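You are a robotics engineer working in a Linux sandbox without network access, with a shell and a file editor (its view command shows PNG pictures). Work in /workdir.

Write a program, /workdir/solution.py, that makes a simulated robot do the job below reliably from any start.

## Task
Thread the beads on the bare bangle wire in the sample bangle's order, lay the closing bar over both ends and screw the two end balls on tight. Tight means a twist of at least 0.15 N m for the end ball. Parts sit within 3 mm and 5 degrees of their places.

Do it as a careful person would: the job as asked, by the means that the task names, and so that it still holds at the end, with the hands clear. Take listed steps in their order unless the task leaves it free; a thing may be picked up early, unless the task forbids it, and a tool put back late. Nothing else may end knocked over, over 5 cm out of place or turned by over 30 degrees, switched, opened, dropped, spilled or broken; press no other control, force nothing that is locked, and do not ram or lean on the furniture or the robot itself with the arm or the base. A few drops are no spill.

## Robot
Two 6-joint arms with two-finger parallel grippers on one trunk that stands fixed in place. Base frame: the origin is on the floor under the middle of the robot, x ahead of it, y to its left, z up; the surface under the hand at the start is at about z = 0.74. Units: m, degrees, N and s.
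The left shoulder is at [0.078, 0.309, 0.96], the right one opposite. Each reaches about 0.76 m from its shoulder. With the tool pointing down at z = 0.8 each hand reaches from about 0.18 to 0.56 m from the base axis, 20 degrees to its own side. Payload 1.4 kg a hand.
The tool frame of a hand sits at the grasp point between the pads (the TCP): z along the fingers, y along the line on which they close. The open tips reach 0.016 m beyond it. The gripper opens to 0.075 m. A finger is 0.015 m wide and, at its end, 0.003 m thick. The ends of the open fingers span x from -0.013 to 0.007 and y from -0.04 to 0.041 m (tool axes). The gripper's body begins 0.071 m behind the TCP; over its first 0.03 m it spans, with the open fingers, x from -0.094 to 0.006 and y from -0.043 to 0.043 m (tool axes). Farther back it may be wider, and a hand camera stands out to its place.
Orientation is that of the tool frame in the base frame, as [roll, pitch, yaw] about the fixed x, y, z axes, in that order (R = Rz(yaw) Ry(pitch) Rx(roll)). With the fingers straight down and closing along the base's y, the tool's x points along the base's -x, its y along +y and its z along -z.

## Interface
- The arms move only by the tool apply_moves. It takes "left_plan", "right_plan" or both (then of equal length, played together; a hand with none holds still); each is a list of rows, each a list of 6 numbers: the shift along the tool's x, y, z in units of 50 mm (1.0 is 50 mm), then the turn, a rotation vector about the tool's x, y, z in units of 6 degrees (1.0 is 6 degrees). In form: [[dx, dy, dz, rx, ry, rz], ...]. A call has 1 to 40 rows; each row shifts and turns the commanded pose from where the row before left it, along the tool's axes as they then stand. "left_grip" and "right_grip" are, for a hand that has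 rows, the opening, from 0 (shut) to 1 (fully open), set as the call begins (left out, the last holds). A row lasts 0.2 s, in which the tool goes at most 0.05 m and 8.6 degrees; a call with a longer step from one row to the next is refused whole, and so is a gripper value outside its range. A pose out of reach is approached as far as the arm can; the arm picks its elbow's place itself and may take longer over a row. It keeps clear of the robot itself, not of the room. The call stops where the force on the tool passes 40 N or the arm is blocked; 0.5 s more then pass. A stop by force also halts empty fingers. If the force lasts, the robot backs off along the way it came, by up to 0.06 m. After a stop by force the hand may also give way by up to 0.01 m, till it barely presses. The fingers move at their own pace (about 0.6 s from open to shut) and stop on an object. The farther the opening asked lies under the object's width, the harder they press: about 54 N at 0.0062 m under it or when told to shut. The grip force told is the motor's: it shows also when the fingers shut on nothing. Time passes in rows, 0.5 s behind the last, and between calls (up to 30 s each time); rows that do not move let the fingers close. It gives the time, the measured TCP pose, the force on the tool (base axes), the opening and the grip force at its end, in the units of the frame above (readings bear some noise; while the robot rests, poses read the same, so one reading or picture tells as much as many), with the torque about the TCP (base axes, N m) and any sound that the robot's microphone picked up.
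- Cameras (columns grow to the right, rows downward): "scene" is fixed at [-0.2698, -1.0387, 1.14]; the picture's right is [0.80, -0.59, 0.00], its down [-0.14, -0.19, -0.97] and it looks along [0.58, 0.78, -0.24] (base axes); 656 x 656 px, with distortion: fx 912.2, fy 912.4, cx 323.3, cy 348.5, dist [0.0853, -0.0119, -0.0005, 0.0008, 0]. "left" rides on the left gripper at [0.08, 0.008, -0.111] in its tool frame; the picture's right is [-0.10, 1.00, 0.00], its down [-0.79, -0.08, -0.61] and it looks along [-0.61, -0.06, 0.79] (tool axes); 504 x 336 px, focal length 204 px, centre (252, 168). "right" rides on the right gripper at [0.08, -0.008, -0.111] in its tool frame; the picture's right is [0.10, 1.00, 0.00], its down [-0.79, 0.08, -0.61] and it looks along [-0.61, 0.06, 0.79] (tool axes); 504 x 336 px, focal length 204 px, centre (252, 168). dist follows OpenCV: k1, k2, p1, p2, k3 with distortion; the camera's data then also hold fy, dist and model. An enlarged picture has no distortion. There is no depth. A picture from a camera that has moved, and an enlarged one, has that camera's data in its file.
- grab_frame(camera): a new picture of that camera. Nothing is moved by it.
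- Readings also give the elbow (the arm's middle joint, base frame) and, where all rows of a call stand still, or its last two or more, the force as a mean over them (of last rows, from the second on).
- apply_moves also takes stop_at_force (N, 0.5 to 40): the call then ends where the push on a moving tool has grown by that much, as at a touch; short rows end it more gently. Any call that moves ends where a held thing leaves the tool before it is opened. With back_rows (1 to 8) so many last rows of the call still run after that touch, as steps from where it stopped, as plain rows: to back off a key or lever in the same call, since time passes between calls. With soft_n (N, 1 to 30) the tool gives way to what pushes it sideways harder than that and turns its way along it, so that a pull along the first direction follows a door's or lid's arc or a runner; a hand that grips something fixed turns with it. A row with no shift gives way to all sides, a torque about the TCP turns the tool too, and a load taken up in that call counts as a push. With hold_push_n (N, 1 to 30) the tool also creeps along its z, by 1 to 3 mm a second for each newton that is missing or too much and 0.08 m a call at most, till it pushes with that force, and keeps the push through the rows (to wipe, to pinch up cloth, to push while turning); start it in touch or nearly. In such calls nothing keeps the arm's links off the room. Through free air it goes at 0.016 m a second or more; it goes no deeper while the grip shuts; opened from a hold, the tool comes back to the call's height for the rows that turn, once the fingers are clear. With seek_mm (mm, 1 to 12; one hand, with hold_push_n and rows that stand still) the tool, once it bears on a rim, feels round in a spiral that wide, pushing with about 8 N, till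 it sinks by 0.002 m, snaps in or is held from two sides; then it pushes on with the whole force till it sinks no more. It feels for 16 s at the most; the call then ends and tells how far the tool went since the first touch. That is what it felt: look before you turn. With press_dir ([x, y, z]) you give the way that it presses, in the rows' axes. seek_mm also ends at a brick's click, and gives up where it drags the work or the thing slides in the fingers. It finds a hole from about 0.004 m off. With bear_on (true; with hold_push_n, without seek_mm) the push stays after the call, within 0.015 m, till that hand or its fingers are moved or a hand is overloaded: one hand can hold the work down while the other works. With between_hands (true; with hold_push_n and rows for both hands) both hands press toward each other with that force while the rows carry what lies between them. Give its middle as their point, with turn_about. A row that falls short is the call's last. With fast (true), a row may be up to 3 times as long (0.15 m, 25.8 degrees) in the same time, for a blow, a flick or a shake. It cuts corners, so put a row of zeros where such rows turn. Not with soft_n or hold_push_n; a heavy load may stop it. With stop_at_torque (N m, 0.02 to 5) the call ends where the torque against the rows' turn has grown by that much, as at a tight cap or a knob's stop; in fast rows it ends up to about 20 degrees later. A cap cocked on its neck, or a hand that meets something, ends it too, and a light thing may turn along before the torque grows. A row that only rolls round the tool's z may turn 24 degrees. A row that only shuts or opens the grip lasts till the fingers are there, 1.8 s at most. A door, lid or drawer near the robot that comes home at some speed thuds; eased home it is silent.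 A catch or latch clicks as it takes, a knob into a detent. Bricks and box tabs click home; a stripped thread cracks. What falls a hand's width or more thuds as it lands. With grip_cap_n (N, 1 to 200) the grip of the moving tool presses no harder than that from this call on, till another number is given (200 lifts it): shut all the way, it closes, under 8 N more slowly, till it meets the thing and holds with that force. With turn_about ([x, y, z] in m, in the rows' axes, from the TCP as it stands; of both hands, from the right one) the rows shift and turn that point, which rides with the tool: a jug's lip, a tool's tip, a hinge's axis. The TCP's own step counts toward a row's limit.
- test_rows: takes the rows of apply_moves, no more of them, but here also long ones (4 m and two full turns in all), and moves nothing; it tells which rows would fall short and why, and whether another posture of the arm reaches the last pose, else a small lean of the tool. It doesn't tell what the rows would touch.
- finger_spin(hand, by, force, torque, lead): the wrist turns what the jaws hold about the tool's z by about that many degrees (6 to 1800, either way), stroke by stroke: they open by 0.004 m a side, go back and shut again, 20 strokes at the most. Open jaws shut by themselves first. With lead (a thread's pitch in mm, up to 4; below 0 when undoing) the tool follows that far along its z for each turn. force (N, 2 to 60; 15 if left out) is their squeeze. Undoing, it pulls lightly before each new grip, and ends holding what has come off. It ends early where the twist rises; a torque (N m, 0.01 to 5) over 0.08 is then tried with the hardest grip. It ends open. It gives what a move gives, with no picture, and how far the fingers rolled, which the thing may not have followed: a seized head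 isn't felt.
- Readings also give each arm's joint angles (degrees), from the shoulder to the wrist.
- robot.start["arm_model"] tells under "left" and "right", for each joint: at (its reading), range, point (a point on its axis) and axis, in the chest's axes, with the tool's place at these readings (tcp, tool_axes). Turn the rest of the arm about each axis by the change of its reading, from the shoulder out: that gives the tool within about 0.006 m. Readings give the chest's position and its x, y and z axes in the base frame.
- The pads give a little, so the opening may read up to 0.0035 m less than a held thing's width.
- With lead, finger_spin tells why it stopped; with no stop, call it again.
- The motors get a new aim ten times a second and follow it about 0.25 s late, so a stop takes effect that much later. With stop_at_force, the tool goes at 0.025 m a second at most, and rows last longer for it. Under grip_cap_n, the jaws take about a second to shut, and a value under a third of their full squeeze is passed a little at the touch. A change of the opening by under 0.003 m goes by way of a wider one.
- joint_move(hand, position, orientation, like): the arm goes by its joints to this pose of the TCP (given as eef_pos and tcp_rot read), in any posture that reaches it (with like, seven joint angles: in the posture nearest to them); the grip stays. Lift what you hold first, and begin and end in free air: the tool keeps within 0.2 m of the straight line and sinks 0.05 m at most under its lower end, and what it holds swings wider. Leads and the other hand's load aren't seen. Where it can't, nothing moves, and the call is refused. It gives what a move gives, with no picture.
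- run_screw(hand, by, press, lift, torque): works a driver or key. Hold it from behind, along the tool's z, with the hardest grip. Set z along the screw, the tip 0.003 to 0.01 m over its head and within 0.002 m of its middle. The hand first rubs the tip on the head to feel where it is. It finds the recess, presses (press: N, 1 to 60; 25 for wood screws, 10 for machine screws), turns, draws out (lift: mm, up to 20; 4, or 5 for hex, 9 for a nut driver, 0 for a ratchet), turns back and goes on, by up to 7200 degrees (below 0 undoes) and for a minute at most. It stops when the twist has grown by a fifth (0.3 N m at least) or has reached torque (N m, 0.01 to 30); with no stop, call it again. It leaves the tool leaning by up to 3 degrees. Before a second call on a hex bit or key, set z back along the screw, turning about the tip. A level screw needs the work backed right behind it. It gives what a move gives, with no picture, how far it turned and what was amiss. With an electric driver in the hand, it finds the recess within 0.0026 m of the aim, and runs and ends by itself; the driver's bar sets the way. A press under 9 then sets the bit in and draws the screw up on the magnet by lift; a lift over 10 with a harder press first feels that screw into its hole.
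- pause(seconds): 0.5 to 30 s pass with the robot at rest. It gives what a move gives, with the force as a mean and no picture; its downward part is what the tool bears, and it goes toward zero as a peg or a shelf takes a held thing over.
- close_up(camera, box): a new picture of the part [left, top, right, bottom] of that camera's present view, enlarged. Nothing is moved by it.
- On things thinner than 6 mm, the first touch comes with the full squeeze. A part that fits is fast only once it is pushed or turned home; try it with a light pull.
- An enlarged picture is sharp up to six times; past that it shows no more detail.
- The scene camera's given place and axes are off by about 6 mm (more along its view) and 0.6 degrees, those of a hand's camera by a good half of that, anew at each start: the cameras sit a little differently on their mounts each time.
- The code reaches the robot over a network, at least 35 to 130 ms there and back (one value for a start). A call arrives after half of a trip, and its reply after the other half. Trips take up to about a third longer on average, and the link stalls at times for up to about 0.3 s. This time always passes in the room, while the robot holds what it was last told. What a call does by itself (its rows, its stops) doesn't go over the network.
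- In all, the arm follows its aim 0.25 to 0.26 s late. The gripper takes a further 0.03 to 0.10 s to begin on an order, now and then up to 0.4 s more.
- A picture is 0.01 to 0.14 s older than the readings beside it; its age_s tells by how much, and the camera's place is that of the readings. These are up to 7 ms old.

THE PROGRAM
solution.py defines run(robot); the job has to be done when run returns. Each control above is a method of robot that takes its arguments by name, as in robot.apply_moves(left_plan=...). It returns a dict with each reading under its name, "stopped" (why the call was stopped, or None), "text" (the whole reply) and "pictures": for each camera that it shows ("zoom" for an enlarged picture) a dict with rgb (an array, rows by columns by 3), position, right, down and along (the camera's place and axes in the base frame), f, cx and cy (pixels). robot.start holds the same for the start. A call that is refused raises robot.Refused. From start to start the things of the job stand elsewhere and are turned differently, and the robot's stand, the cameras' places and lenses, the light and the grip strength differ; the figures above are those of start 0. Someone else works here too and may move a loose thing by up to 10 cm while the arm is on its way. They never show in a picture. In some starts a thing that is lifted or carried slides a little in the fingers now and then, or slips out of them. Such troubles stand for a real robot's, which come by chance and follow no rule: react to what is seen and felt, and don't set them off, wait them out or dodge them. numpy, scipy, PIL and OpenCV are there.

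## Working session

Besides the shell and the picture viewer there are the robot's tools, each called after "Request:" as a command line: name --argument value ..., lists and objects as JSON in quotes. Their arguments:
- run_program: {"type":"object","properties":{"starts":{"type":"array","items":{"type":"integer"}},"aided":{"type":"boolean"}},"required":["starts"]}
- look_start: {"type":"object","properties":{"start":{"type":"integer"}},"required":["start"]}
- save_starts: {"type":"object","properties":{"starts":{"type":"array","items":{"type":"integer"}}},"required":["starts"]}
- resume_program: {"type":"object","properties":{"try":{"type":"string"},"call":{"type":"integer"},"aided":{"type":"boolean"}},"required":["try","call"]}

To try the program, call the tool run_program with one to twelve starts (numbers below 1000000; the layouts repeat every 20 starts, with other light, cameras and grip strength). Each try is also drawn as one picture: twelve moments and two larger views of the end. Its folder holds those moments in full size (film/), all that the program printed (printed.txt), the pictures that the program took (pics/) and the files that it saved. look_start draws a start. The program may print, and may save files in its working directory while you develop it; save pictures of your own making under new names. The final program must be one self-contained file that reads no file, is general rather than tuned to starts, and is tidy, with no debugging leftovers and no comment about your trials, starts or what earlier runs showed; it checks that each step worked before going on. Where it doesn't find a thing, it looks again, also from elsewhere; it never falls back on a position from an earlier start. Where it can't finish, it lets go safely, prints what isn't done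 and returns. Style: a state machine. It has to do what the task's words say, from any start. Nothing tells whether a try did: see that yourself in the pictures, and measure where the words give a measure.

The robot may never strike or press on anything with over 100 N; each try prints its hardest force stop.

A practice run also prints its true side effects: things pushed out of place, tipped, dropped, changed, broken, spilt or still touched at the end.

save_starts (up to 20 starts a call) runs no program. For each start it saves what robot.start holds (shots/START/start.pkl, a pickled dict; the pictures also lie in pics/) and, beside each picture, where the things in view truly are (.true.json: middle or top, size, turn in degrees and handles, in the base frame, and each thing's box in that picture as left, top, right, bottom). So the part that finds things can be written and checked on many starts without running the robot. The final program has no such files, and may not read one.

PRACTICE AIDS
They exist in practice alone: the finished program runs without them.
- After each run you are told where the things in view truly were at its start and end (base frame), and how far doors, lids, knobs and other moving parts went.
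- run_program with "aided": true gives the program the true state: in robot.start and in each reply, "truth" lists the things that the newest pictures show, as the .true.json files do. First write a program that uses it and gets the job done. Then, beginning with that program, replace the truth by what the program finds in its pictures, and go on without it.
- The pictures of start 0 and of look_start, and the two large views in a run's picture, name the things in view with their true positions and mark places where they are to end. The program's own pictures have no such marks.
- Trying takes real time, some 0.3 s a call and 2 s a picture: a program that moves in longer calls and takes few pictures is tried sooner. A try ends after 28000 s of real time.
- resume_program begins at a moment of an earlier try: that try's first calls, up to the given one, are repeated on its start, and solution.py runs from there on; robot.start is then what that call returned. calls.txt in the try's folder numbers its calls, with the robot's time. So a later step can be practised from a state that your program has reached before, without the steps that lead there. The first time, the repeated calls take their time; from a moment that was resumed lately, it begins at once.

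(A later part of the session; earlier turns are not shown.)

View /workdir/tmp/m0.jpg

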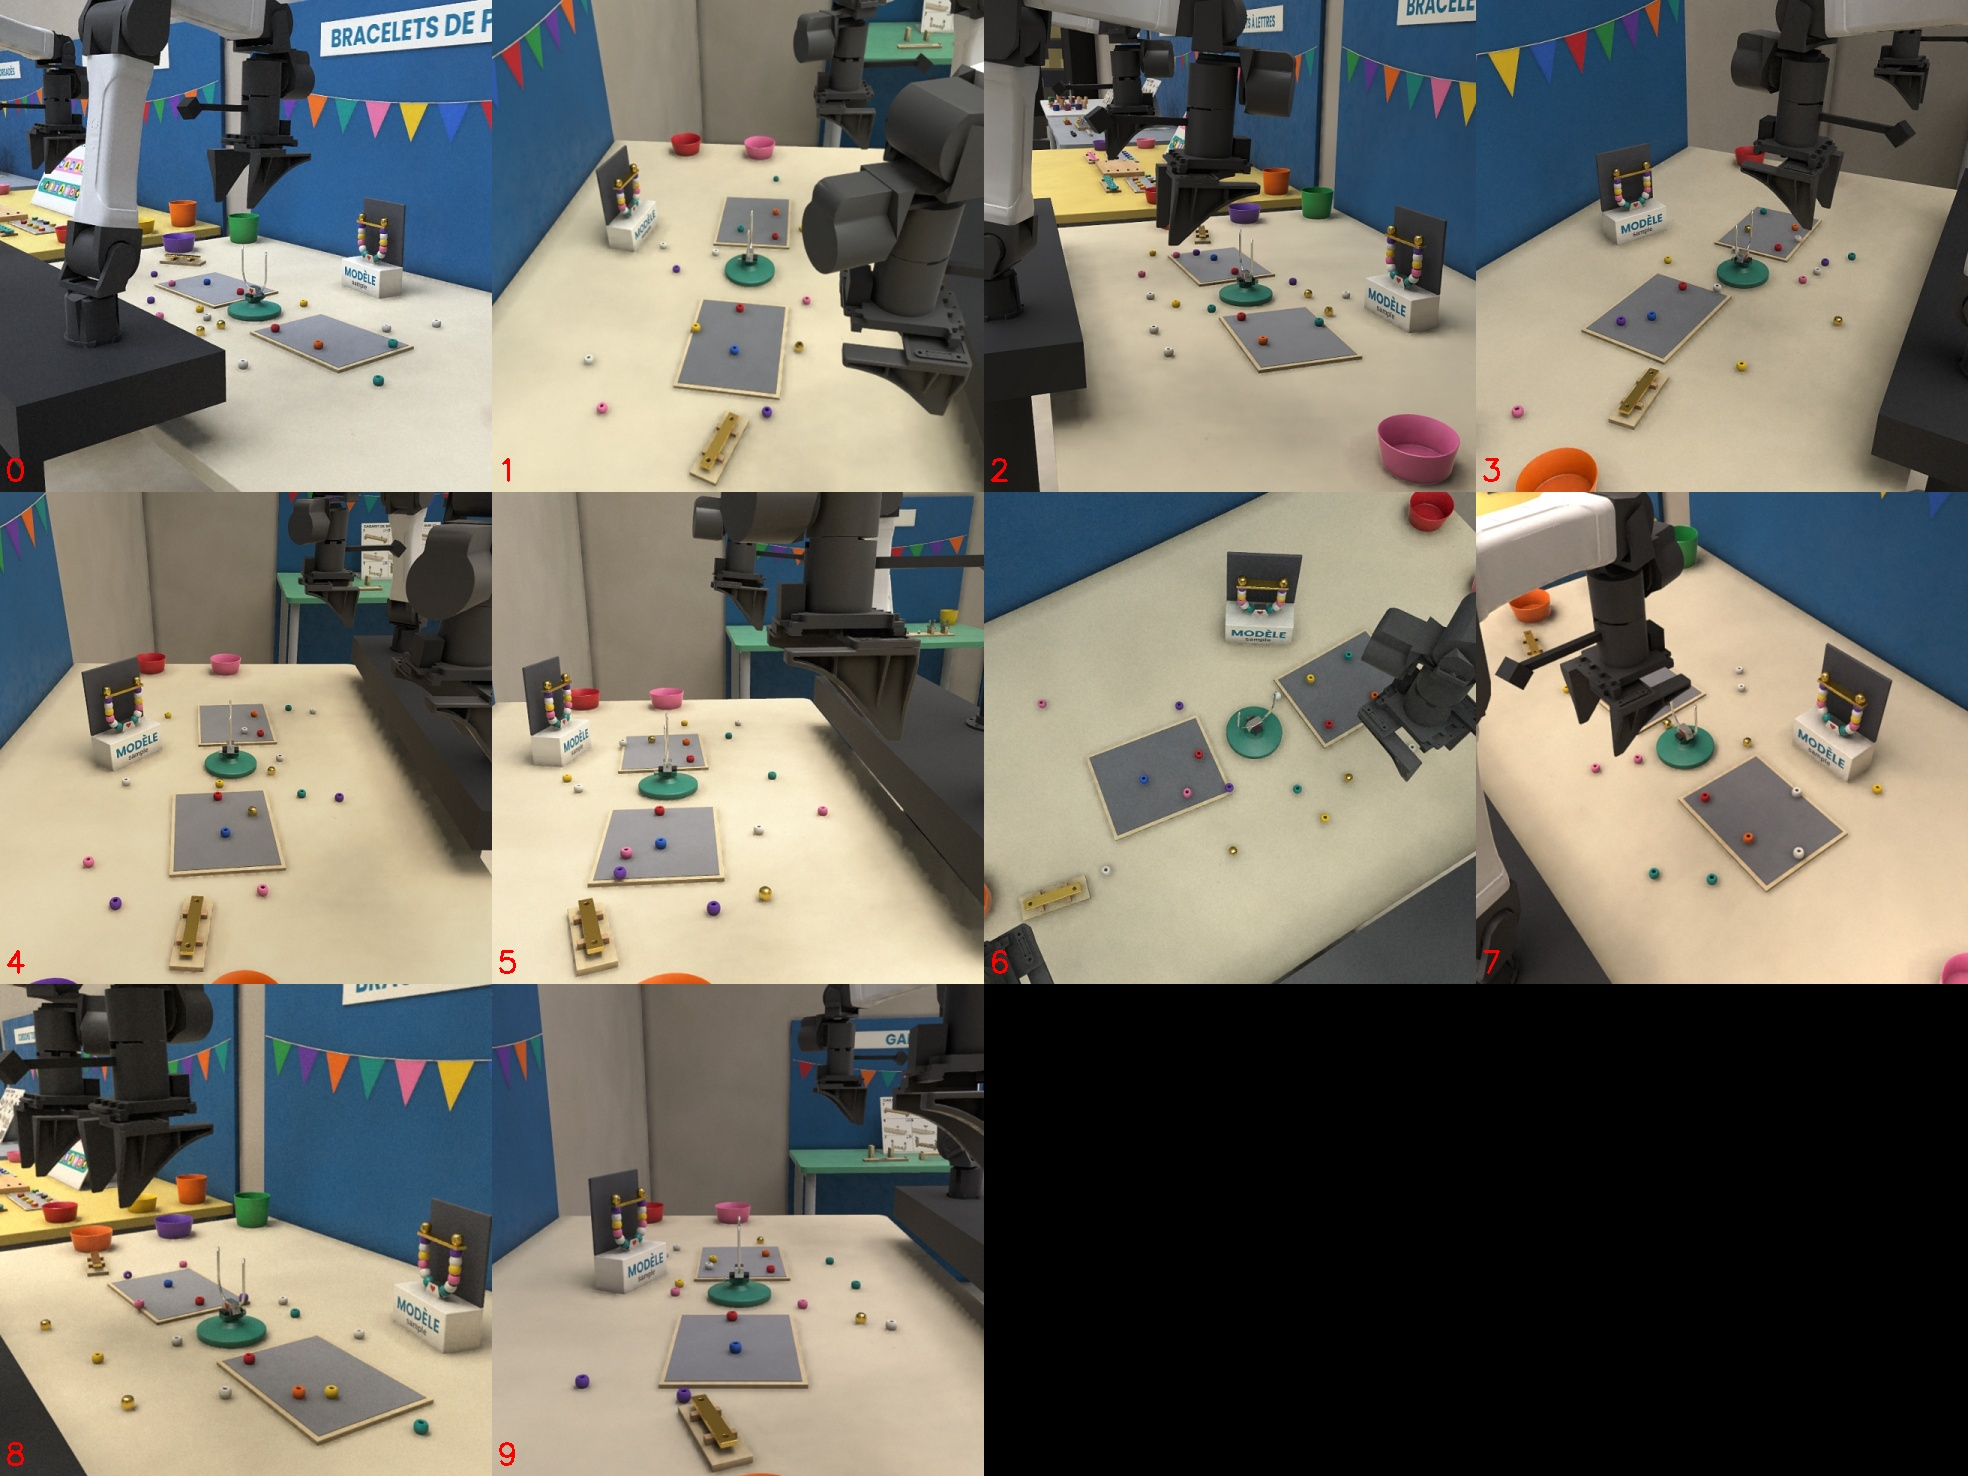

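View /workdir/tmp/m1.jpg

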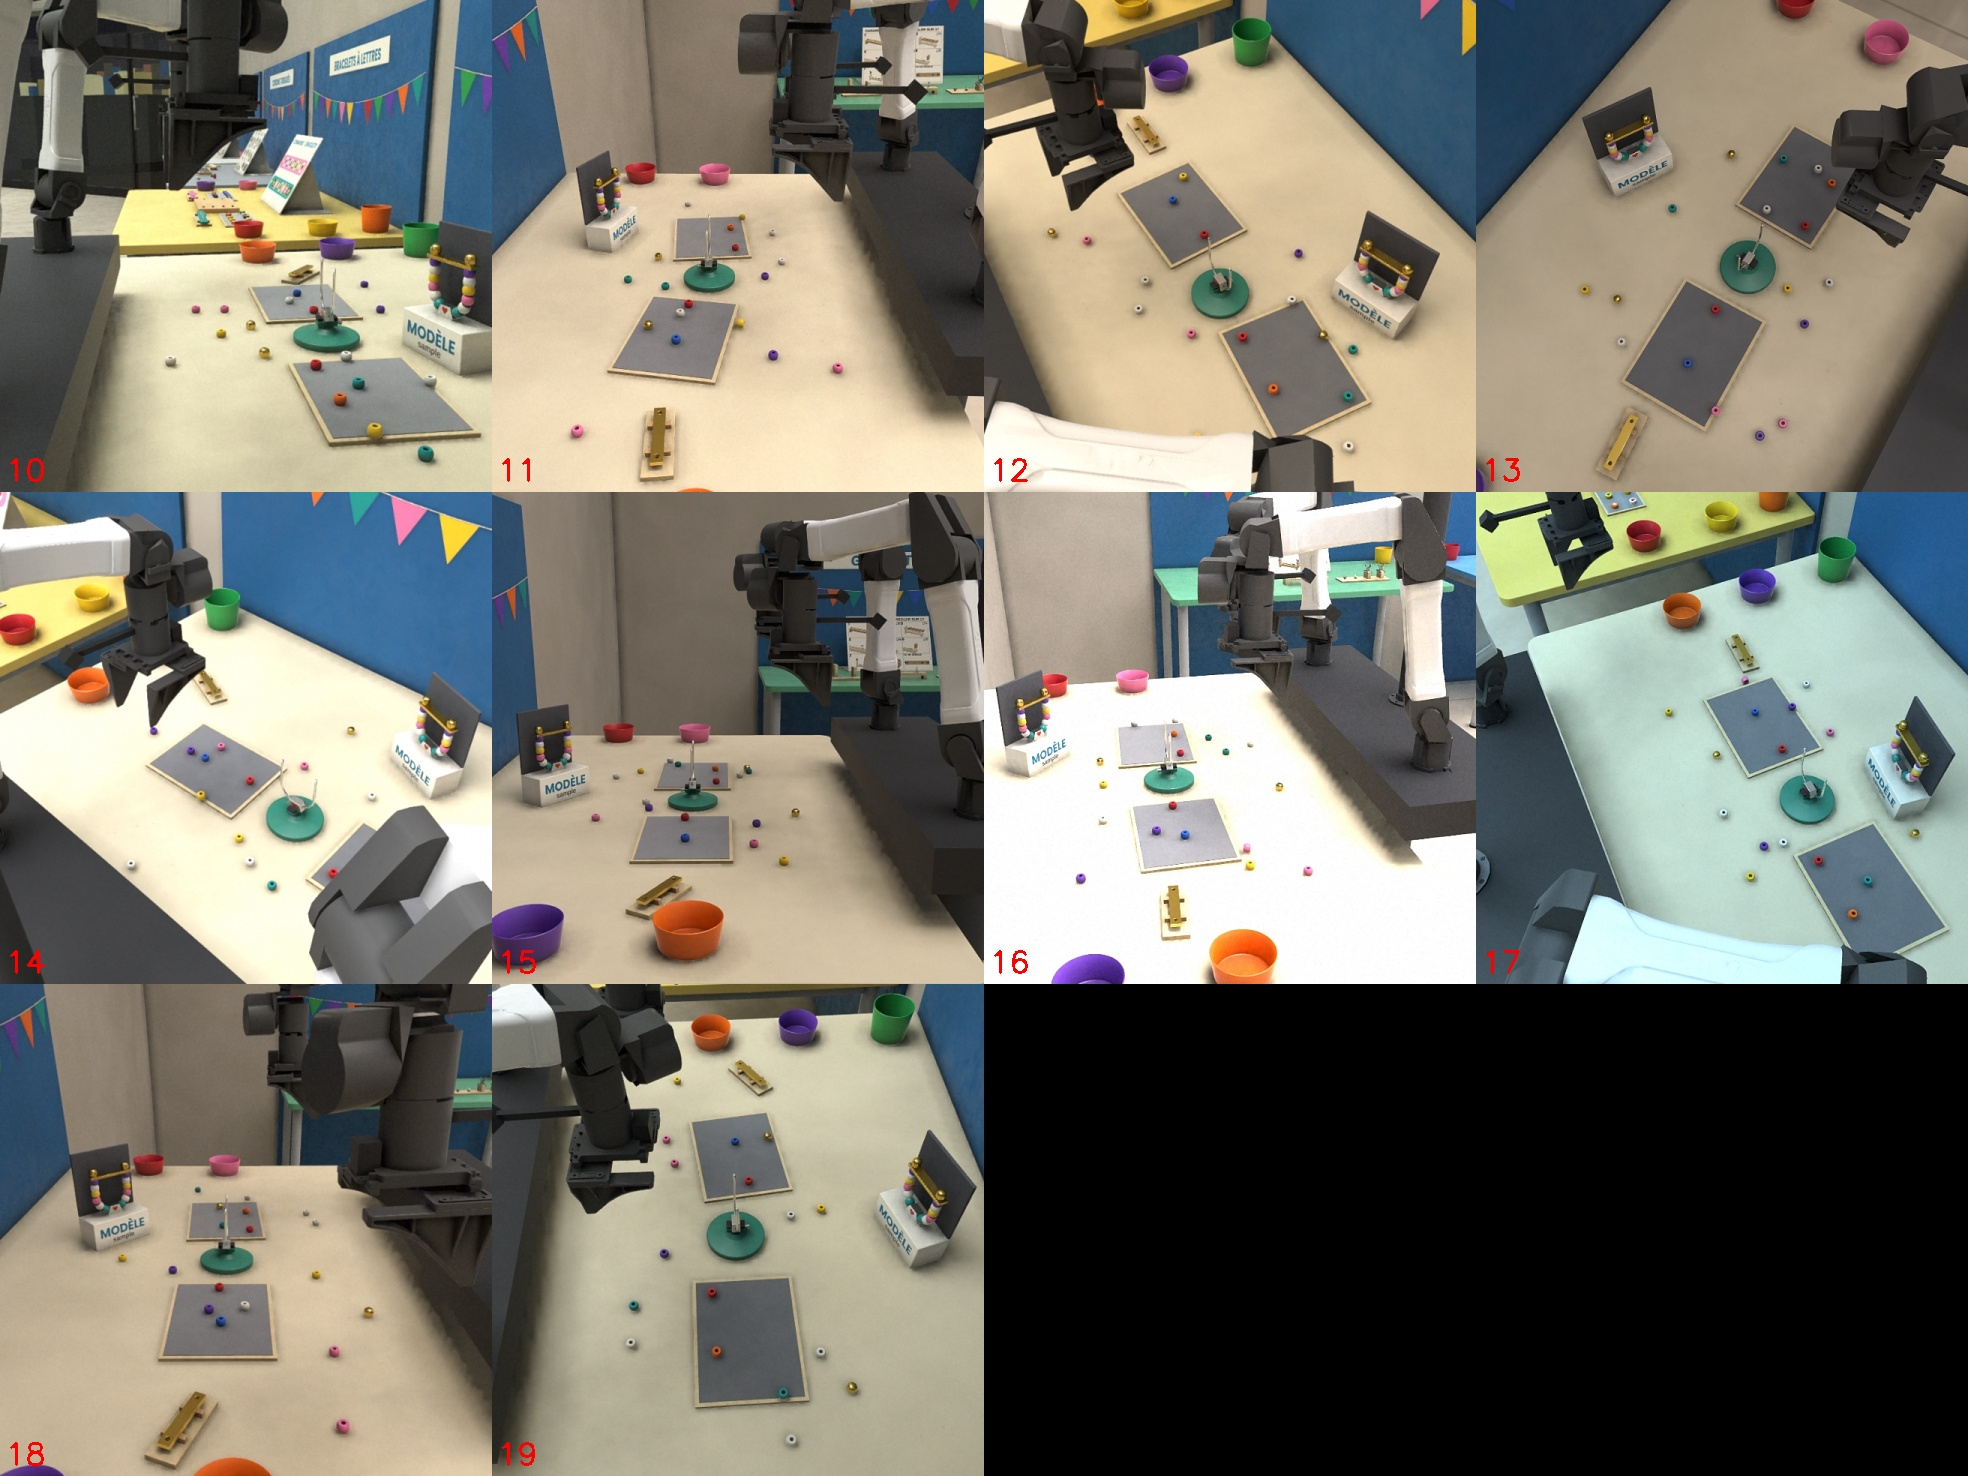

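```bash
cd /workdir && cat > solution.py <<'EOF'
import numpy as np, time, os, sys
def proj(p,X):
    d=np.array(X)-p['position']
    return p['cx']+p['f']*(d@p['right'])/(d@p['along']), p['cy']+p['f']*(d@p['down'])/(d@p['along'])
def run(robot):
    s=robot.start
    print(s.get('truth'))
    p=s['pictures']['scene']
    for X,h in [([0.498,0.05,0.82],55),([0.498,0.05,0.86],25),([0.488,0.434,0.758],55),([0.55,-0.026,0.748],25)]:
        u,v=proj(p,X)
        t=time.time()
        r=robot.close_up(camera='scene',box=[u-h,v-h,u+h,v+h])
        print(time.time()-t,r['text'],{k:{a:(b if a!='rgb' else b.shape) for a,b in q.items()} for k,q in r['pictures'].items()})
        print(r.get('truth'))
    r=robot.close_up(camera='scene',box=[140,185,280,325])
    print(r.get('truth'))
    t=time.time()
    r=robot.apply_moves(left_plan=[[0,0,0.2,0,0,0]]*5)
    print(time.time()-t,r['text'],list(r.keys()),list(r['pictures'].keys()))
    t=time.time()
    r=robot.close_up(camera='left',box=[168,112,336,224])
    print(time.time()-t,r['text'],{k:{a:(b if a!='rgb' else b.shape) for a,b in q.items()} for k,q in r['pictures'].items()})
    r=robot.close_up(camera='left',box=[200,112,300,212])
    print(time.time()-t,r['text'],{k:{a:(b if a!='rgb' else b.shape) for a,b in q.items()} for k,q in r['pictures'].items()})
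    r=robot.apply_moves(left_plan=[[0,0,0,0,0,0]]*5,left_grip=0.2)
    r=robot.grab_frame(camera='left')
    print(r['text'])
    r=robot.test_rows(left_plan=[[-8,0,0,0,0,0]])
    print(r)
EOF
```

```text
(no output)
```

Request:
run_program --starts '[3]' --aided true

```text
start 3: the program ran to its end; ended at 5 s after 11 calls; force stops 0; side effects: none; picture: runs/003_start3/film.png
truly, at the start (base frame, m): teal bead middle [0.566, -0.222, 0.753], turned -134.0 degrees; white bead middle [0.55, -0.026, 0.748], turned -3.0 degrees; pink bead middle [0.624, 0.532, 0.746], turned -139.0 degrees; yellow bead middle [0.656, 0.073, 0.746], turned 148.0 degrees; white bead middle [0.368, -0.022, 0.746], turned -83.0 degrees; purple bead middle [0.365, -0.064, 0.746], turned -26.0 degrees; teal bead middle [0.323, -0.113, 0.746], turned -31.0 degrees; white bead middle [0.514, 0.133, 0.753], turned -151.0 degrees; pink bead middle [0.383, 0.022, 0.746], turned 89.0 degrees; yellow bead middle [0.385, 0.307, 0.746], turned 96.0 degrees; white bead middle [0.445, -0.123, 0.753], turned 28.0 degrees; purple bead middle [0.613, 0.301, 0.753], turned -157.0 degrees; closing bar middle [0.488, 0.434, 0.758], turned -85.0 degrees; end ball middle [0.284, 0.125, 0.747], turned -132.0 degrees; end ball middle [0.56, -0.117, 0.754], turned -136.0 degrees; bare bangle wire middle [0.498, 0.05, 0.821], turned -90.0 degrees
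truly, at the end (base frame, m): teal bead middle [0.566, -0.222, 0.753], turned -134.0 degrees; white bead middle [0.55, -0.026, 0.748], turned -3.0 degrees; pink bead middle [0.624, 0.532, 0.746], turned -139.0 degrees; yellow bead middle [0.656, 0.073, 0.746], turned 148.0 degrees; white bead middle [0.368, -0.022, 0.746], turned -83.0 degrees; purple bead middle [0.365, -0.064, 0.746], turned -26.0 degrees; teal bead middle [0.323, -0.113, 0.746], turned -31.0 degrees; white bead middle [0.514, 0.133, 0.753], turned -151.0 degrees; pink bead middle [0.383, 0.022, 0.746], turned 89.0 degrees; yellow bead middle [0.385, 0.307, 0.746], turned 96.0 degrees; white bead middle [0.445, -0.123, 0.753], turned 28.0 degrees; purple bead middle [0.613, 0.301, 0.753], turned -157.0 degrees; closing bar middle [0.488, 0.434, 0.758], turned -85.0 degrees; end ball middle [0.284, 0.125, 0.747], turned -132.0 degrees; end ball middle [0.56, -0.117, 0.754], turned -136.0 degrees; bare bangle wire middle [0.498, 0.05, 0.821], turned -90.0 degrees
m here)', 'left hand would fall short': 'row 1 (row 1: joint 4 at its end (1 is at the shoulder); short by 0.24 m and 0.0 degrees; no clear posture reaches the last pose from here)', 'truth': [{'name': 'teal bead', 'centre': [0.566, -0.222, 0.753], 'size': [0.016, 0.016, 0.012], 'yaw': -134.0, 'tilt': 0, 'foot_top_z': [0.747, 0.759]}, {'name': 'white bead', 'centre': [0.55, -0.026, 0.748], 'size': [0.016, 0.016, 0.012], 'yaw': -3.0, 'tilt': 90, 'foot_top_z': [0.737, 0.759]}, {'name': 'pink bead', 'centre': [0.624, 0.532, 0.746], 'size': [0.016, 0.016, 0.012], 'yaw': -139.0, 'tilt': 0, 'foot_top_z': [0.74, 0.752]}, {'name': 'yellow bead', 'centre': [0.656, 0.073, 0.746], 'size': [0.016, 0.016, 0.012], 'yaw': 148.0, 'tilt': 0, 'foot_top_z': [0.74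, 0.752]}, {'name': 'white bead', 'centre': [0.368, -0.022, 0.746], 'size': [0.016, 0.016, 0.012], 'yaw': -83.0, 'tilt': 0, 'foot_top_z': [0.74, 0.752]}, {'name': 'purple bead', 'centre': [0.365, -0.064, 0.746], 'size': [0.016, 0.016, 0.012], 'yaw': -26.0, 'tilt': 0, 'foot_top_z': [0.74, 0.752]}, {'name': 'teal bead', 'centre': [0.323, -0.113, 0.746], 'size': [0.016, 0.016, 0.012], 'yaw': -31.0, 'tilt': 0, 'foot_top_z': [0.74, 0.752]}, {'name': 'white bead', 'centre': [0.514, 0.133, 0.753], 'size': [0.016, 0.016, 0.012], 'yaw': -151.0, 'tilt': 0, 'foot_top_z': [0.747, 0.759]}, {'name': 'pink bead', 'centre': [0.383, 0.022, 0.746], 'size': [0.016, 0.016, 0.012], 'yaw': 89.0, 'tilt': 0, 'foot_top_z': [0.74, 0.752]}, {'name': 'yellow bead', 'centre': [0.385, 0.307, 0.746], 'size': [0.016, 0.016, 0.012], 'yaw': 96.0, 'tilt': 0, 'foot_top_z': [0.74, 0.752]}, {'name': 'white bead', 'centre': [0.445, -0.123, 0.753], 'size': [0.016, 0.016, 0.012], 'yaw': 28.0, 'tilt': 0, 'foot_top_z': [0.747, 0.759]}, {'name': 'purple bead', 'centre': [0.613, 0.301, 0.753], 'size': [0.016, 0.016, 0.012], 'yaw': -157.0, 'tilt': 0, 'foot_top_z': [0.747, 0.759]}, {'name': 'closing bar', 'centre': [0.488, 0.434, 0.758], 'size': [0.092, 0.016, 0.005], 'yaw': -85.0, 'tilt': 0, 'foot_top_z': [0.756, 0.761]}, {'name': 'end ball', 'centre': [0.284, 0.125, 0.747], 'size': [0.016, 0.016, 0.015], 'yaw': -132.0, 'tilt': 0, 'foot_top_z': [0.74, 0.755]}, {'name': 'end ball', 'centre': [0.56, -0.117, 0.754], 'size': [0.016, 0.016, 0.015], 'yaw': -136.0, 'tilt': 0, 'foot_top_z': [0.747, 0.762]}, {'name': 'bare bangle wire', 'centre': [0.498, 0.05, 0.821], 'size': [0.076, 0.014, 0.092], 'yaw': -90.0, 'tilt': 0, 'foot_top_z': [0.775, 0.867]}], 'pictures': {}}
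```

```bash
cd /workdir; ls -R runs/003_start3 | head -70; cat runs/003_start3/calls.txt; grep -v "^\[{'name" runs/003_start3/printed.txt | cut -c1-900
```

```text
runs/003_start3:
calls.txt
film
film.png
pics
printed.txt
solution.py

runs/003_start3/film:
00_0s.png
01_0s.png
02_0s.png
03_5s.png
04_5s.png
05_5s.png
06_5s.png
07_5s.png
08_5s.png
09_5s.png
10_5s.png
11_5s.png

runs/003_start3/pics:
000_left.json
000_left.png
000_right.json
000_right.png
000_scene.json
000_scene.png
001_zoom.json
001_zoom.png
002_zoom.json
002_zoom.png
003_zoom.json
003_zoom.png
004_zoom.json
004_zoom.png
005_zoom.json
005_zoom.png
007_zoom.json
007_zoom.png
008_zoom.json
008_zoom.png
010_left.json
010_left.png
1 0.1 s close_up
2 0.2 s close_up
3 0.4 s close_up
4 0.6 s close_up
5 0.7 s close_up
6 2.4 s apply_moves
7 2.5 s close_up
8 2.7 s close_up
9 4.7 s apply_moves
10 4.9 s grab_frame
11 5.1 s test_rows
1.0840051174163818 5.97 times; it has an f, cx and cy of its own {'zoom': {'position': array([0.1255, 0.9336, 1.3213]), 'right': array([-0.8913, -0.4534,  0.    ]), 'down': array([-0.2293,  0.4509, -0.8626]), 'along': array([ 0.3911, -0.7689, -0.5058]), 'f': 4527.4, 'cx': 40.6, 'cy': 543.2, 'age_s': 0.046, 'rgb': (656, 656, 3)}}
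0.8287332057952881 13.14 times; it has an f, cx and cy of its own {'zoom': {'position': array([0.1255, 0.9336, 1.3213]), 'right': array([-0.8913, -0.4534,  0.    ]), 'down': array([-0.2293,  0.4509, -0.8626]), 'along': array([ 0.3911, -0.7689, -0.5058]), 'f': 9960.2, 'cx': -315.9, 'cy': 1135.1, 'age_s': 0.019, 'rgb': (656, 656, 3)}}
0.7862088680267334 5.99 times; it has an f, cx and cy of its own {'zoom': {'position': array([0.1255, 0.9336, 1.3213]), 'right': array([-0.8913, -0.4534,  0.    ]), 'down': array([-0.2293,  0.4509, -0.8626]), 'along': array([ 0.3911, -0.7689, -0.5058]), 'f': 4537.8, 'cx': 866.1, 'cy': -659.9, 'age_s': 0.045, 'rgb': (656, 656, 3)}}
0.7057836055755615 13.12 times; it has an f, cx and cy of its own {'zoom': {'position': array([0.1255, 0.9336, 1.3213]), 'right': array([-0.8913, -0.4534,  0.    ]), 'down': array([-0.2293,  0.4509, -0.8626]), 'along': array([ 0.3911, -0.7689, -0.5058]), 'f': 9943.3, 'cx': -143.8, 'cy': 622.6, 'age_s': 0.028, 'rgb': (656, 656, 3)}}
0.7444503307342529 clock: 2.4
left_eef_pos: [0.3052, 0.2411, 0.9537]
left_tcp_rot: [179.9, -2.0, 180.0]
left_force: [3.2, -0.4, 3.8]
left_moment: [0.01, 0.12, -0.04]
left_width: 0.0749
left_gripper_force: 0.1
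left_joint angles: [11.4, 7.2, 0.0, 103.3, 71.5, 89.7, 11.4]
left_elbow: [0.112, 0.2899, 1.222]
right_eef_pos: [0.2865, -0.4233, 1.0025]
right_tcp_rot: [-179.6, -0.2, 180.0]
right_force: [0.5, -1.0, 0.2]
right_moment: [0.04, 0.01, -0.02]
right_width: 0.0749
right_gripper_force: 0.1
right_joint angles: [-24.2, 5.6, 0.0, 93.6, 80.8, 90.5, -24.2]
right_elbow: [0.102, -0.3191, 1.2229]
left joints allow a turn about the tool's z of: [140.0, -110.0]
chest position: [0.0001, 0.0, 0.9601]
chest axes: [[1.0, 0.0, 0.0], [0.0, 1.0, 0.0], [0.0, 0.0, 1.0]] ['stopped', 'text', 'clock', 'left_eef_pos', 'left_tcp_rot', 'left_force', 'left_moment', 'left_width', 'left_gripper_force', 'left_joint angles', 'left_elbow', 'right_eef_pos', 'right_tcp_rot', 'right_force', 'right_moment', 'right_width', 'right_gripper_force', 'right_joint angles', 'right_elbow', "left joints allow a turn about the tool's z of", 'chest position', 'chest axes', 'truth', 'pictures'] []
0.47591638565063477 3.00 times; it has an f, cx and cy of its own {'zoom': {'position': array([0.2298, 0.2489, 1.0672]), 'right': array([ 0.0964,  0.9953, -0.0022]), 'down': array([ 0.8075, -0.0769,  0.5848]), 'along': array([ 0.582 , -0.0581, -0.8112]), 'f': 613.5, 'cx': 252.0, 'cy': 168.0, 'age_s': 0.023, 'rgb': (336, 504, 3)}}
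0.7964587211608887 3.36 times; it has an f, cx and cy of its own {'zoom': {'position': array([0.2298, 0.2489, 1.0673]), 'right': array([ 0.0964,  0.9953, -0.0022]), 'down': array([ 0.8075, -0.0769,  0.5847]), 'along': array([ 0.5819, -0.0581, -0.8113]), 'f': 687.1, 'cx': 258.7, 'cy': 188.2, 'age_s': 0.039, 'rgb': (336, 504, 3)}}
taken
{'stopped': None, 'text': 'left hand would fall short: row 1 (row 1: joint 4 at its end (1 is at the shoulder); short by 0.24 m and 0.0 degrees; no clear posture reaches the last pose from here)', 'left hand would fall short': 'row 1 (row 1: joint 4 at its end (1 is at the shoulder); short by 0.24 m and 0.0 degrees; no clear posture reaches the last pose from here)', 'truth': [{'name': 'teal bead', 'centre': [0.566, -0.222, 0.753], 'size': [0.016, 0.016, 0.012], 'yaw': -134.0, 'tilt': 0, 'foot_top_z': [0.747, 0.759]}, {'name': 'white bead', 'centre': [0.55, -0.026, 0.748], 'size': [0.016, 0.016, 0.012], 'yaw': -3.0, 'tilt': 90, 'foot_top_z': [0.737, 0.759]}, {'name': 'pink bead', 'centre': [0.624, 0.532, 0.746], 'size': [0.016, 0.016, 0.012], 'yaw': -139.0, 'tilt': 0, 'foot_top_z': [0.74, 0.752]}, {'name': 'yellow bead', 'centre': [0.656, 0.073, 0.746], 'size': [0.016, 0.016, 0.012], 'ya
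```

View /workdir/runs/003_start3/film.png

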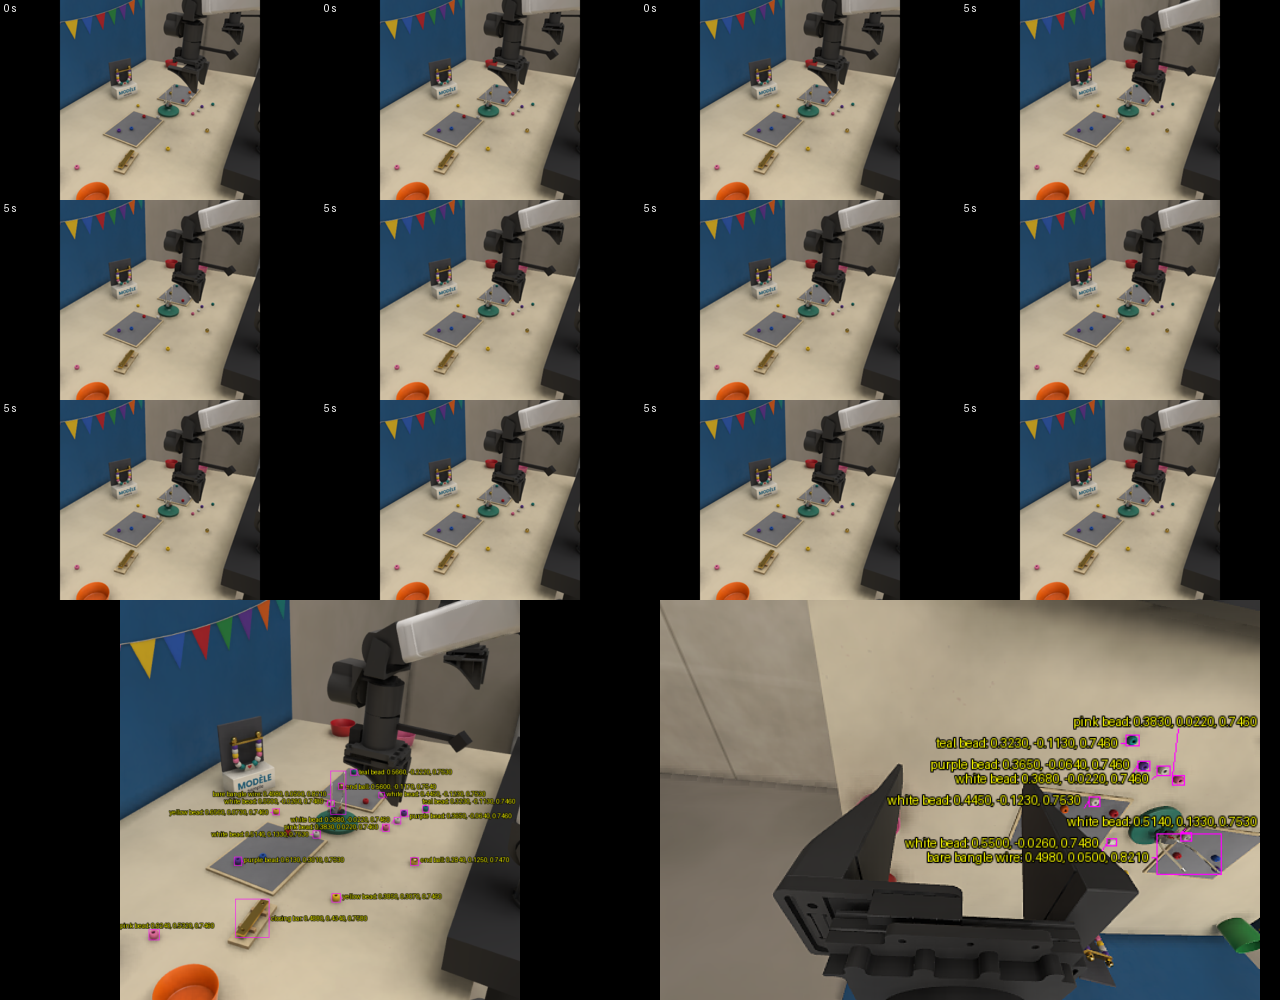

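```bash
cd /workdir && cat > mont.py <<'EOF'
import sys,cv2,numpy as np,os
def mont(files,out,cols=3,w=None,labels=None):
    ims=[cv2.imread(f) if isinstance(f,str) else f.copy() for f in files]
    if w: ims=[cv2.resize(i,(w,int(i.shape[0]*w/i.shape[1])),interpolation=cv2.INTER_AREA) for i in ims]
    for k,(i,f) in enumerate(zip(ims,files)):
        lab=labels[k] if labels else (os.path.basename(f)[:-4] if isinstance(f,str) else '')
        cv2.putText(i,lab,(3,14),0,0.45,(0,0,255),1)
    W=max(i.shape[1] for i in ims)
    rows=[]
    for r in range(0,len(ims),cols):
        H=max(i.shape[0] for i in ims[r:r+cols])
        row=np.zeros((H,W*cols,3),np.uint8)
        for k,i in enumerate(ims[r:r+cols]): row[:i.shape[0],k*W:k*W+i.shape[1]]=i
        rows.append(row)
    cv2.imwrite(out,np.vstack(rows),[cv2.IMWRITE_JPEG_QUALITY,92])
if __name__=='__main__':
    mont(sys.argv[4:],sys.argv[1],int(sys.argv[2]),int(sys.argv[3]))
EOF
P=runs/003_start3/pics; python3 mont.py tmp/a.jpg 3 0 $P/001_zoom.png $P/002_zoom.png $P/003_zoom.png $P/004_zoom.png $P/005_zoom.png $P/010_left.png; df -h /workdir
```

```text
Filesystem      Size  Used Avail Use% Mounted on
/dev/vda        252G  1.4G   80G   2% /
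```

View /workdir/tmp/a.jpg

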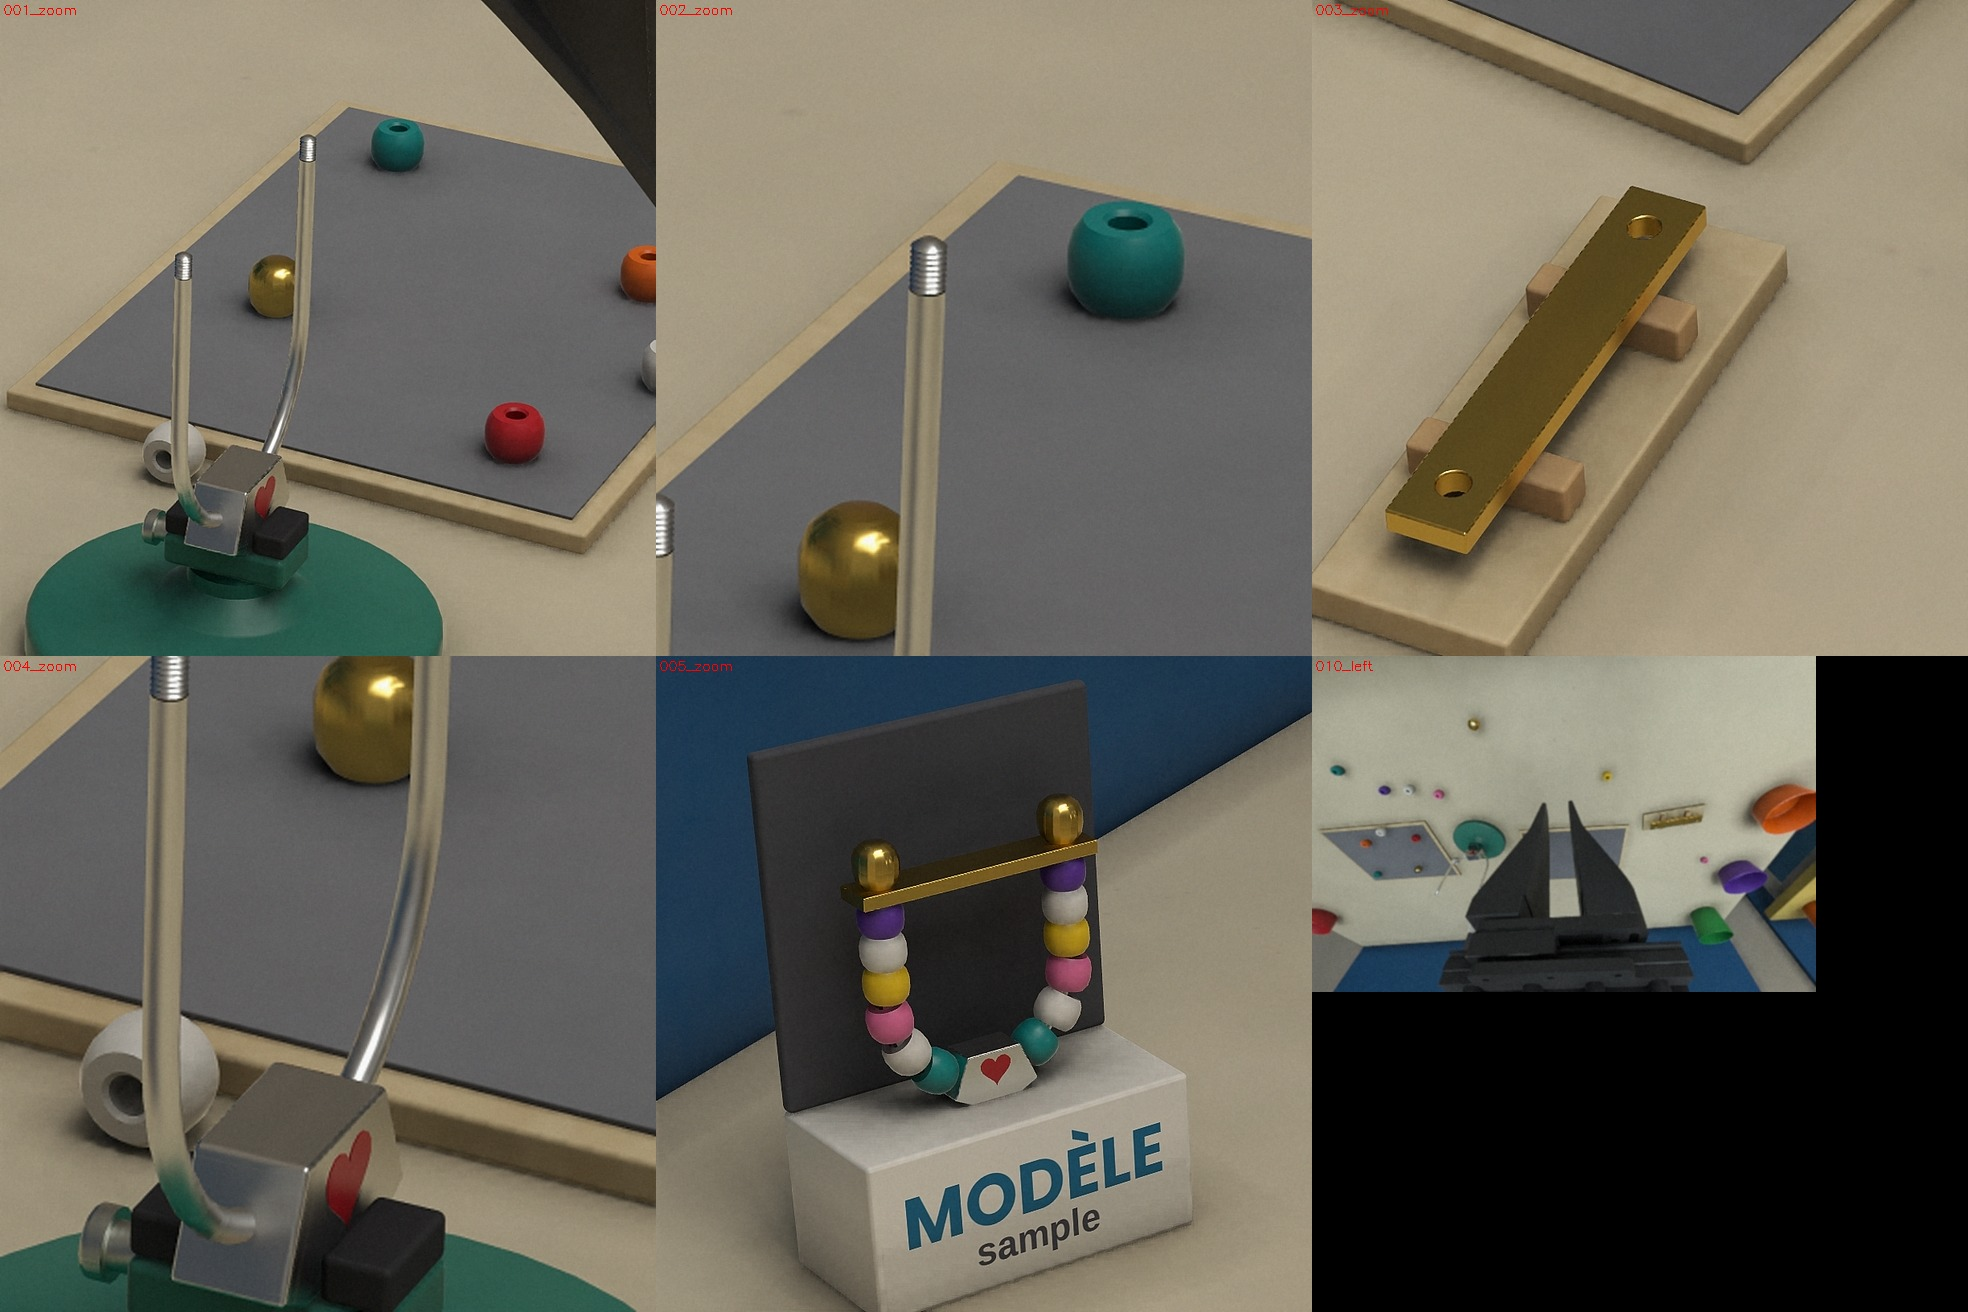

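```bash
cd /workdir && python3 -c "import torch" ; python3 -c "import sklearn"; python3 -c "import matplotlib; print('mpl')"; which gcc g++; python3 -c "
import json,pickle,numpy as np
for i in range(20):
    th={}
    for c in ['scene','left','right']:
        for t in json.load(open(f'shots/{i}/pics/000_{c}.true.json'))['things']:
            th[(t['name'],tuple(t['centre']))]=t
    s=pickle.load(open(f'shots/{i}/start.pkl','rb'))
    d=sorted([(round(min(np.hypot(t['centre'][0]-.06,t['centre'][1]-y) for y in (.3,-.3)),3),t['name']) for t in th.values()],reverse=True)
    print(i,[(float(a),b) for a,b in d[:4]], 'min',d[-1][0], s['arm_model']['left']['point'][0],s['arm_model']['right']['point'][0])
"
cat > kin.py <<'EOF'
import numpy as np
from scipy.spatial.transform import Rotation as Rot

def rotv(v): return Rot.from_rotvec(v).as_matrix()
def logr(R): return Rot.from_matrix(R).as_rotvec()
def pose(R,p):
    T=np.eye(4); T[:3,:3]=R; T[:3,3]=p; return T
def tool_rot(yaw,pitch,roll=0.0):
    return Rot.from_euler('ZYZ',[yaw,180-pitch,roll],degrees=True).as_matrix()
J=[0,1,3,4,5,6]
class Kin:
    def __init__(s,start,side):
        m=start['arm_model'][side]; c=np.array(start['chest position'])
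        s.q0=np.radians(m['at'])[J]; s.lim=np.radians(m['range'])[J]
        s.pt=np.array(m['point'])[J]+c; a=np.array(m['axis'])[J]; s.ax=a/np.linalg.norm(a,axis=1)[:,None]
        s.T0=pose(Rot.from_matrix(np.array(m['tool_axes']).T).as_matrix(),np.array(m['tcp'])+c)
    def fk(s,q,jac=False):
        Rs=rotv(s.ax*(q-s.q0)[:,None]); T=np.eye(4); A=[];P=[]
        for i in range(6):
            A.append(T[:3,:3]@s.ax[i]); P.append(T[:3,:3]@s.pt[i]+T[:3,3])
            T=T@pose(Rs[i],s.pt[i]-Rs[i]@s.pt[i])
        T=T@s.T0
        if not jac: return T
        A=np.array(A);P=np.array(P)
        return T,np.vstack([np.cross(A,T[:3,3]-P).T,A.T])
    def ik(s,T,q):
        q=q.copy()
        for _ in range(60):
            F,Jm=s.fk(q,True)
            e=np.r_[T[:3,3]-F[:3,3],0.2*logr(T[:3,:3]@F[:3,:3].T)]
            if np.linalg.norm(e)<1e-6: break
            Jm[3:]*=0.2
            d=np.linalg.solve(Jm.T@Jm+1e-5*np.eye(6),Jm.T@e)
            q=np.clip(q+d*min(1,0.3/np.abs(d).max()),s.lim[:,0],s.lim[:,1])
        return q,np.linalg.norm(e)
def read_pose(r,side):
    return pose(Rot.from_euler('xyz',r[side+'_tcp_rot'],degrees=True).as_matrix(),r[side+'_eef_pos'])
def rows_between(A,B,step=0.03,turn=6.0,n=None):
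    w=logr(A[:3,:3].T@B[:3,:3]); d=B[:3,3]-A[:3,3]
    n=n or int(max(1,np.ceil(np.linalg.norm(d)/step),np.ceil(np.degrees(np.linalg.norm(w))/turn)))
    return [list(map(float,np.r_[(A[:3,:3]@rotv(w*i/n)).T@d/n/0.05,np.degrees(w)/n/6])) for i in range(n)]
EOF
cat kin.py > solution.py; cat >> solution.py <<'EOF'
import pickle,time
def run(robot):
    s=robot.start; log=[]
    side='left'; cmd=read_pose(s,side)
    def go(T,tag,**kw):
        nonlocal cmd
        t=time.time()
        r=robot.apply_moves(left_plan=rows_between(cmd,T,**kw)); cmd=T.copy()
        r.pop('truth',None)
        log.append((tag,T.copy(),r,time.time()-t))
    def shift(d,tag,**kw):
        T=cmd.copy(); T[:3,3]+=d; go(T,tag,**kw)
    go(pose(tool_rot(-25,30),[0.46,0.12,0.93]),'big')
    for i in range(3): shift([0,0,0],'zero')
    t=time.time(); r=robot.pause(seconds=5); log.append(('pause',cmd.copy(),r,time.time()-t))
    for ax in range(3):
        for sg in (1,-1):
            for i in range(8):
                shift(np.eye(3)[ax]*sg*0.0015,'xyz'[ax]+'+-'[sg<0])
    for d in ([0,0,.03],[0,0,-.03],[0,.03,0],[0,-.03,0],[-.03,0,0],[.03,0,0]):
        shift(d,'mid'+str(d),step=0.005)
        shift([0,0,0],'zero')
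    for d in ([0,0,.03],[0,0,-.03],[0,.03,0],[0,-.03,0],[-.03,0,0],[.03,0,0]):
        shift(d,'fast'+str(d))
        shift([0,0,0],'zero')
    pickle.dump((s,log),open('log.pkl','wb'))
EOF
```

```text
0 [(0.648, 'white bead'), (0.59, 'yellow bead'), (0.56, 'white bead'), (0.554, 'closing bar')] min 0.263 [0.06, 0.3, -0.0409] [0.06, -0.3, -0.0409]
1 [(0.69, 'white bead'), (0.661, 'white bead'), (0.646, 'purple bead'), (0.632, 'pink bead')] min 0.3 [0.06, 0.3, -0.0409] [0.06, -0.3, -0.0409]
2 [(0.651, 'white bead'), (0.626, 'purple bead'), (0.594, 'end ball'), (0.566, 'end ball')] min 0.246 [0.06, 0.3, -0.0409] [0.06, -0.3, -0.0409]
3 [(0.638, 'yellow bead'), (0.61, 'pink bead'), (0.561, 'white bead'), (0.553, 'purple bead')] min 0.284 [0.06, 0.3, -0.0409] [0.06, -0.3, -0.0409]
4 [(0.652, 'pink bead'), (0.645, 'white bead'), (0.616, 'purple bead'), (0.611, 'yellow bead')] min 0.256 [0.06, 0.3, -0.0409] [0.06, -0.3, -0.0409]
5 [(0.651, 'yellow bead'), (0.642, 'white bead'), (0.539, 'white bead'), (0.512, 'closing bar')] min 0.297 [0.06, 0.3, -0.0409] [0.06, -0.3, -0.0409]
6 [(0.744, 'pink bead'), (0.66, 'purple bead'), (0.558, 'white bead'), (0.535, 'yellow bead')] min 0.313 [0.06, 0.3, -0.0409] [0.06, -0.3, -0.0409]
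7 [(0.696, 'white bead'), (0.684, 'white bead'), (0.631, 'yellow bead'), (0.565, 'end ball')] min 0.256 [0.06, 0.3, -0.0409] [0.06, -0.3, -0.0409]
8 [(0.642, 'white bead'), (0.615, 'teal bead'), (0.606, 'white bead'), (0.577, 'purple bead')] min 0.266 [0.06, 0.3, -0.0409] [0.06, -0.3, -0.0409]
9 [(0.618, 'purple bead'), (0.595, 'pink bead'), (0.589, 'white bead'), (0.576, 'yellow bead')] min 0.273 [0.06, 0.3, -0.0409] [0.06, -0.3, -0.0409]
10 [(0.604, 'purple bead'), (0.576, 'purple bead'), (0.564, 'white bead'), (0.532, 'white bead')] min 0.244 [0.06, 0.3, -0.0409] [0.06, -0.3, -0.0409]
11 [(0.646, 'teal bead'), (0.614, 'end ball'), (0.608, 'pink bead'), (0.564, 'teal bead')] min 0.224 [0.06, 0.3, -0.0409] [0.06, -0.3, -0.0409]
12 [(0.676, 'purple bead'), (0.586, 'teal bead'), (0.583, 'white bead'), (0.565, 'end ball')] min 0.224 [0.06, 0.3, -0.0409] [0.06, -0.3, -0.0409]
13 [(0.681, 'yellow bead'), (0.664, 'teal bead'), (0.627, 'end ball'), (0.595, 'end ball')] min 0.28 [0.06, 0.3, -0.0409] [0.06, -0.3, -0.0409]
14 [(0.726, 'end ball'), (0.64, 'white bead'), (0.624, 'closing bar'), (0.583, 'pink bead')] min 0.206 [0.06, 0.3, -0.0409] [0.06, -0.3, -0.0409]
15 [(0.689, 'pink bead'), (0.625, 'white bead'), (0.578, 'purple bead'), (0.575, 'yellow bead')] min 0.288 [0.06, 0.3, -0.0409] [0.06, -0.3, -0.0409]
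16 [(0.627, 'yellow bead'), (0.627, 'purple bead'), (0.62, 'end ball'), (0.591, 'white bead')] min 0.282 [0.06, 0.3, -0.0409] [0.06, -0.3, -0.0409]
17 [(0.652, 'pink bead'), (0.638, 'end ball'), (0.637, 'white bead'), (0.587, 'purple bead')] min 0.289 [0.06, 0.3, -0.0409] [0.06, -0.3, -0.0409]
18 [(0.685, 'yellow bead'), (0.612, 'purple bead'), (0.549, 'teal bead'), (0.489, 'purple bead')] min 0.249 [0.06, 0.3, -0.0409] [0.06, -0.3, -0.0409]
19 [(0.67, 'yellow bead'), (0.614, 'white bead'), (0.595, 'end ball'), (0.555, 'white bead')] min 0.265 [0.06, 0.3, -0.0409] [0.06, -0.3, -0.0409]Traceback (most recent call last):
  File "<string>", line 1, in <module>
    import torch
ModuleNotFoundError: No module named 'torch'
Traceback (most recent call last):
  File "<string>", line 1, in <module>
    import sklearn
ModuleNotFoundError: No module named 'sklearn'
Traceback (most recent call last):
  File "<string>", line 1, in <module>
    import matplotlib; print('mpl')
    ^^^^^^^^^^^^^^^^^
ModuleNotFoundError: No module named 'matplotlib'
which: no gcc in (/usr/local/sbin:/usr/local/bin:/usr/sbin:/usr/bin:/sbin:/bin)
which: no g++ in (/usr/local/sbin:/usr/local/bin:/usr/sbin:/usr/bin:/sbin:/bin)
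```

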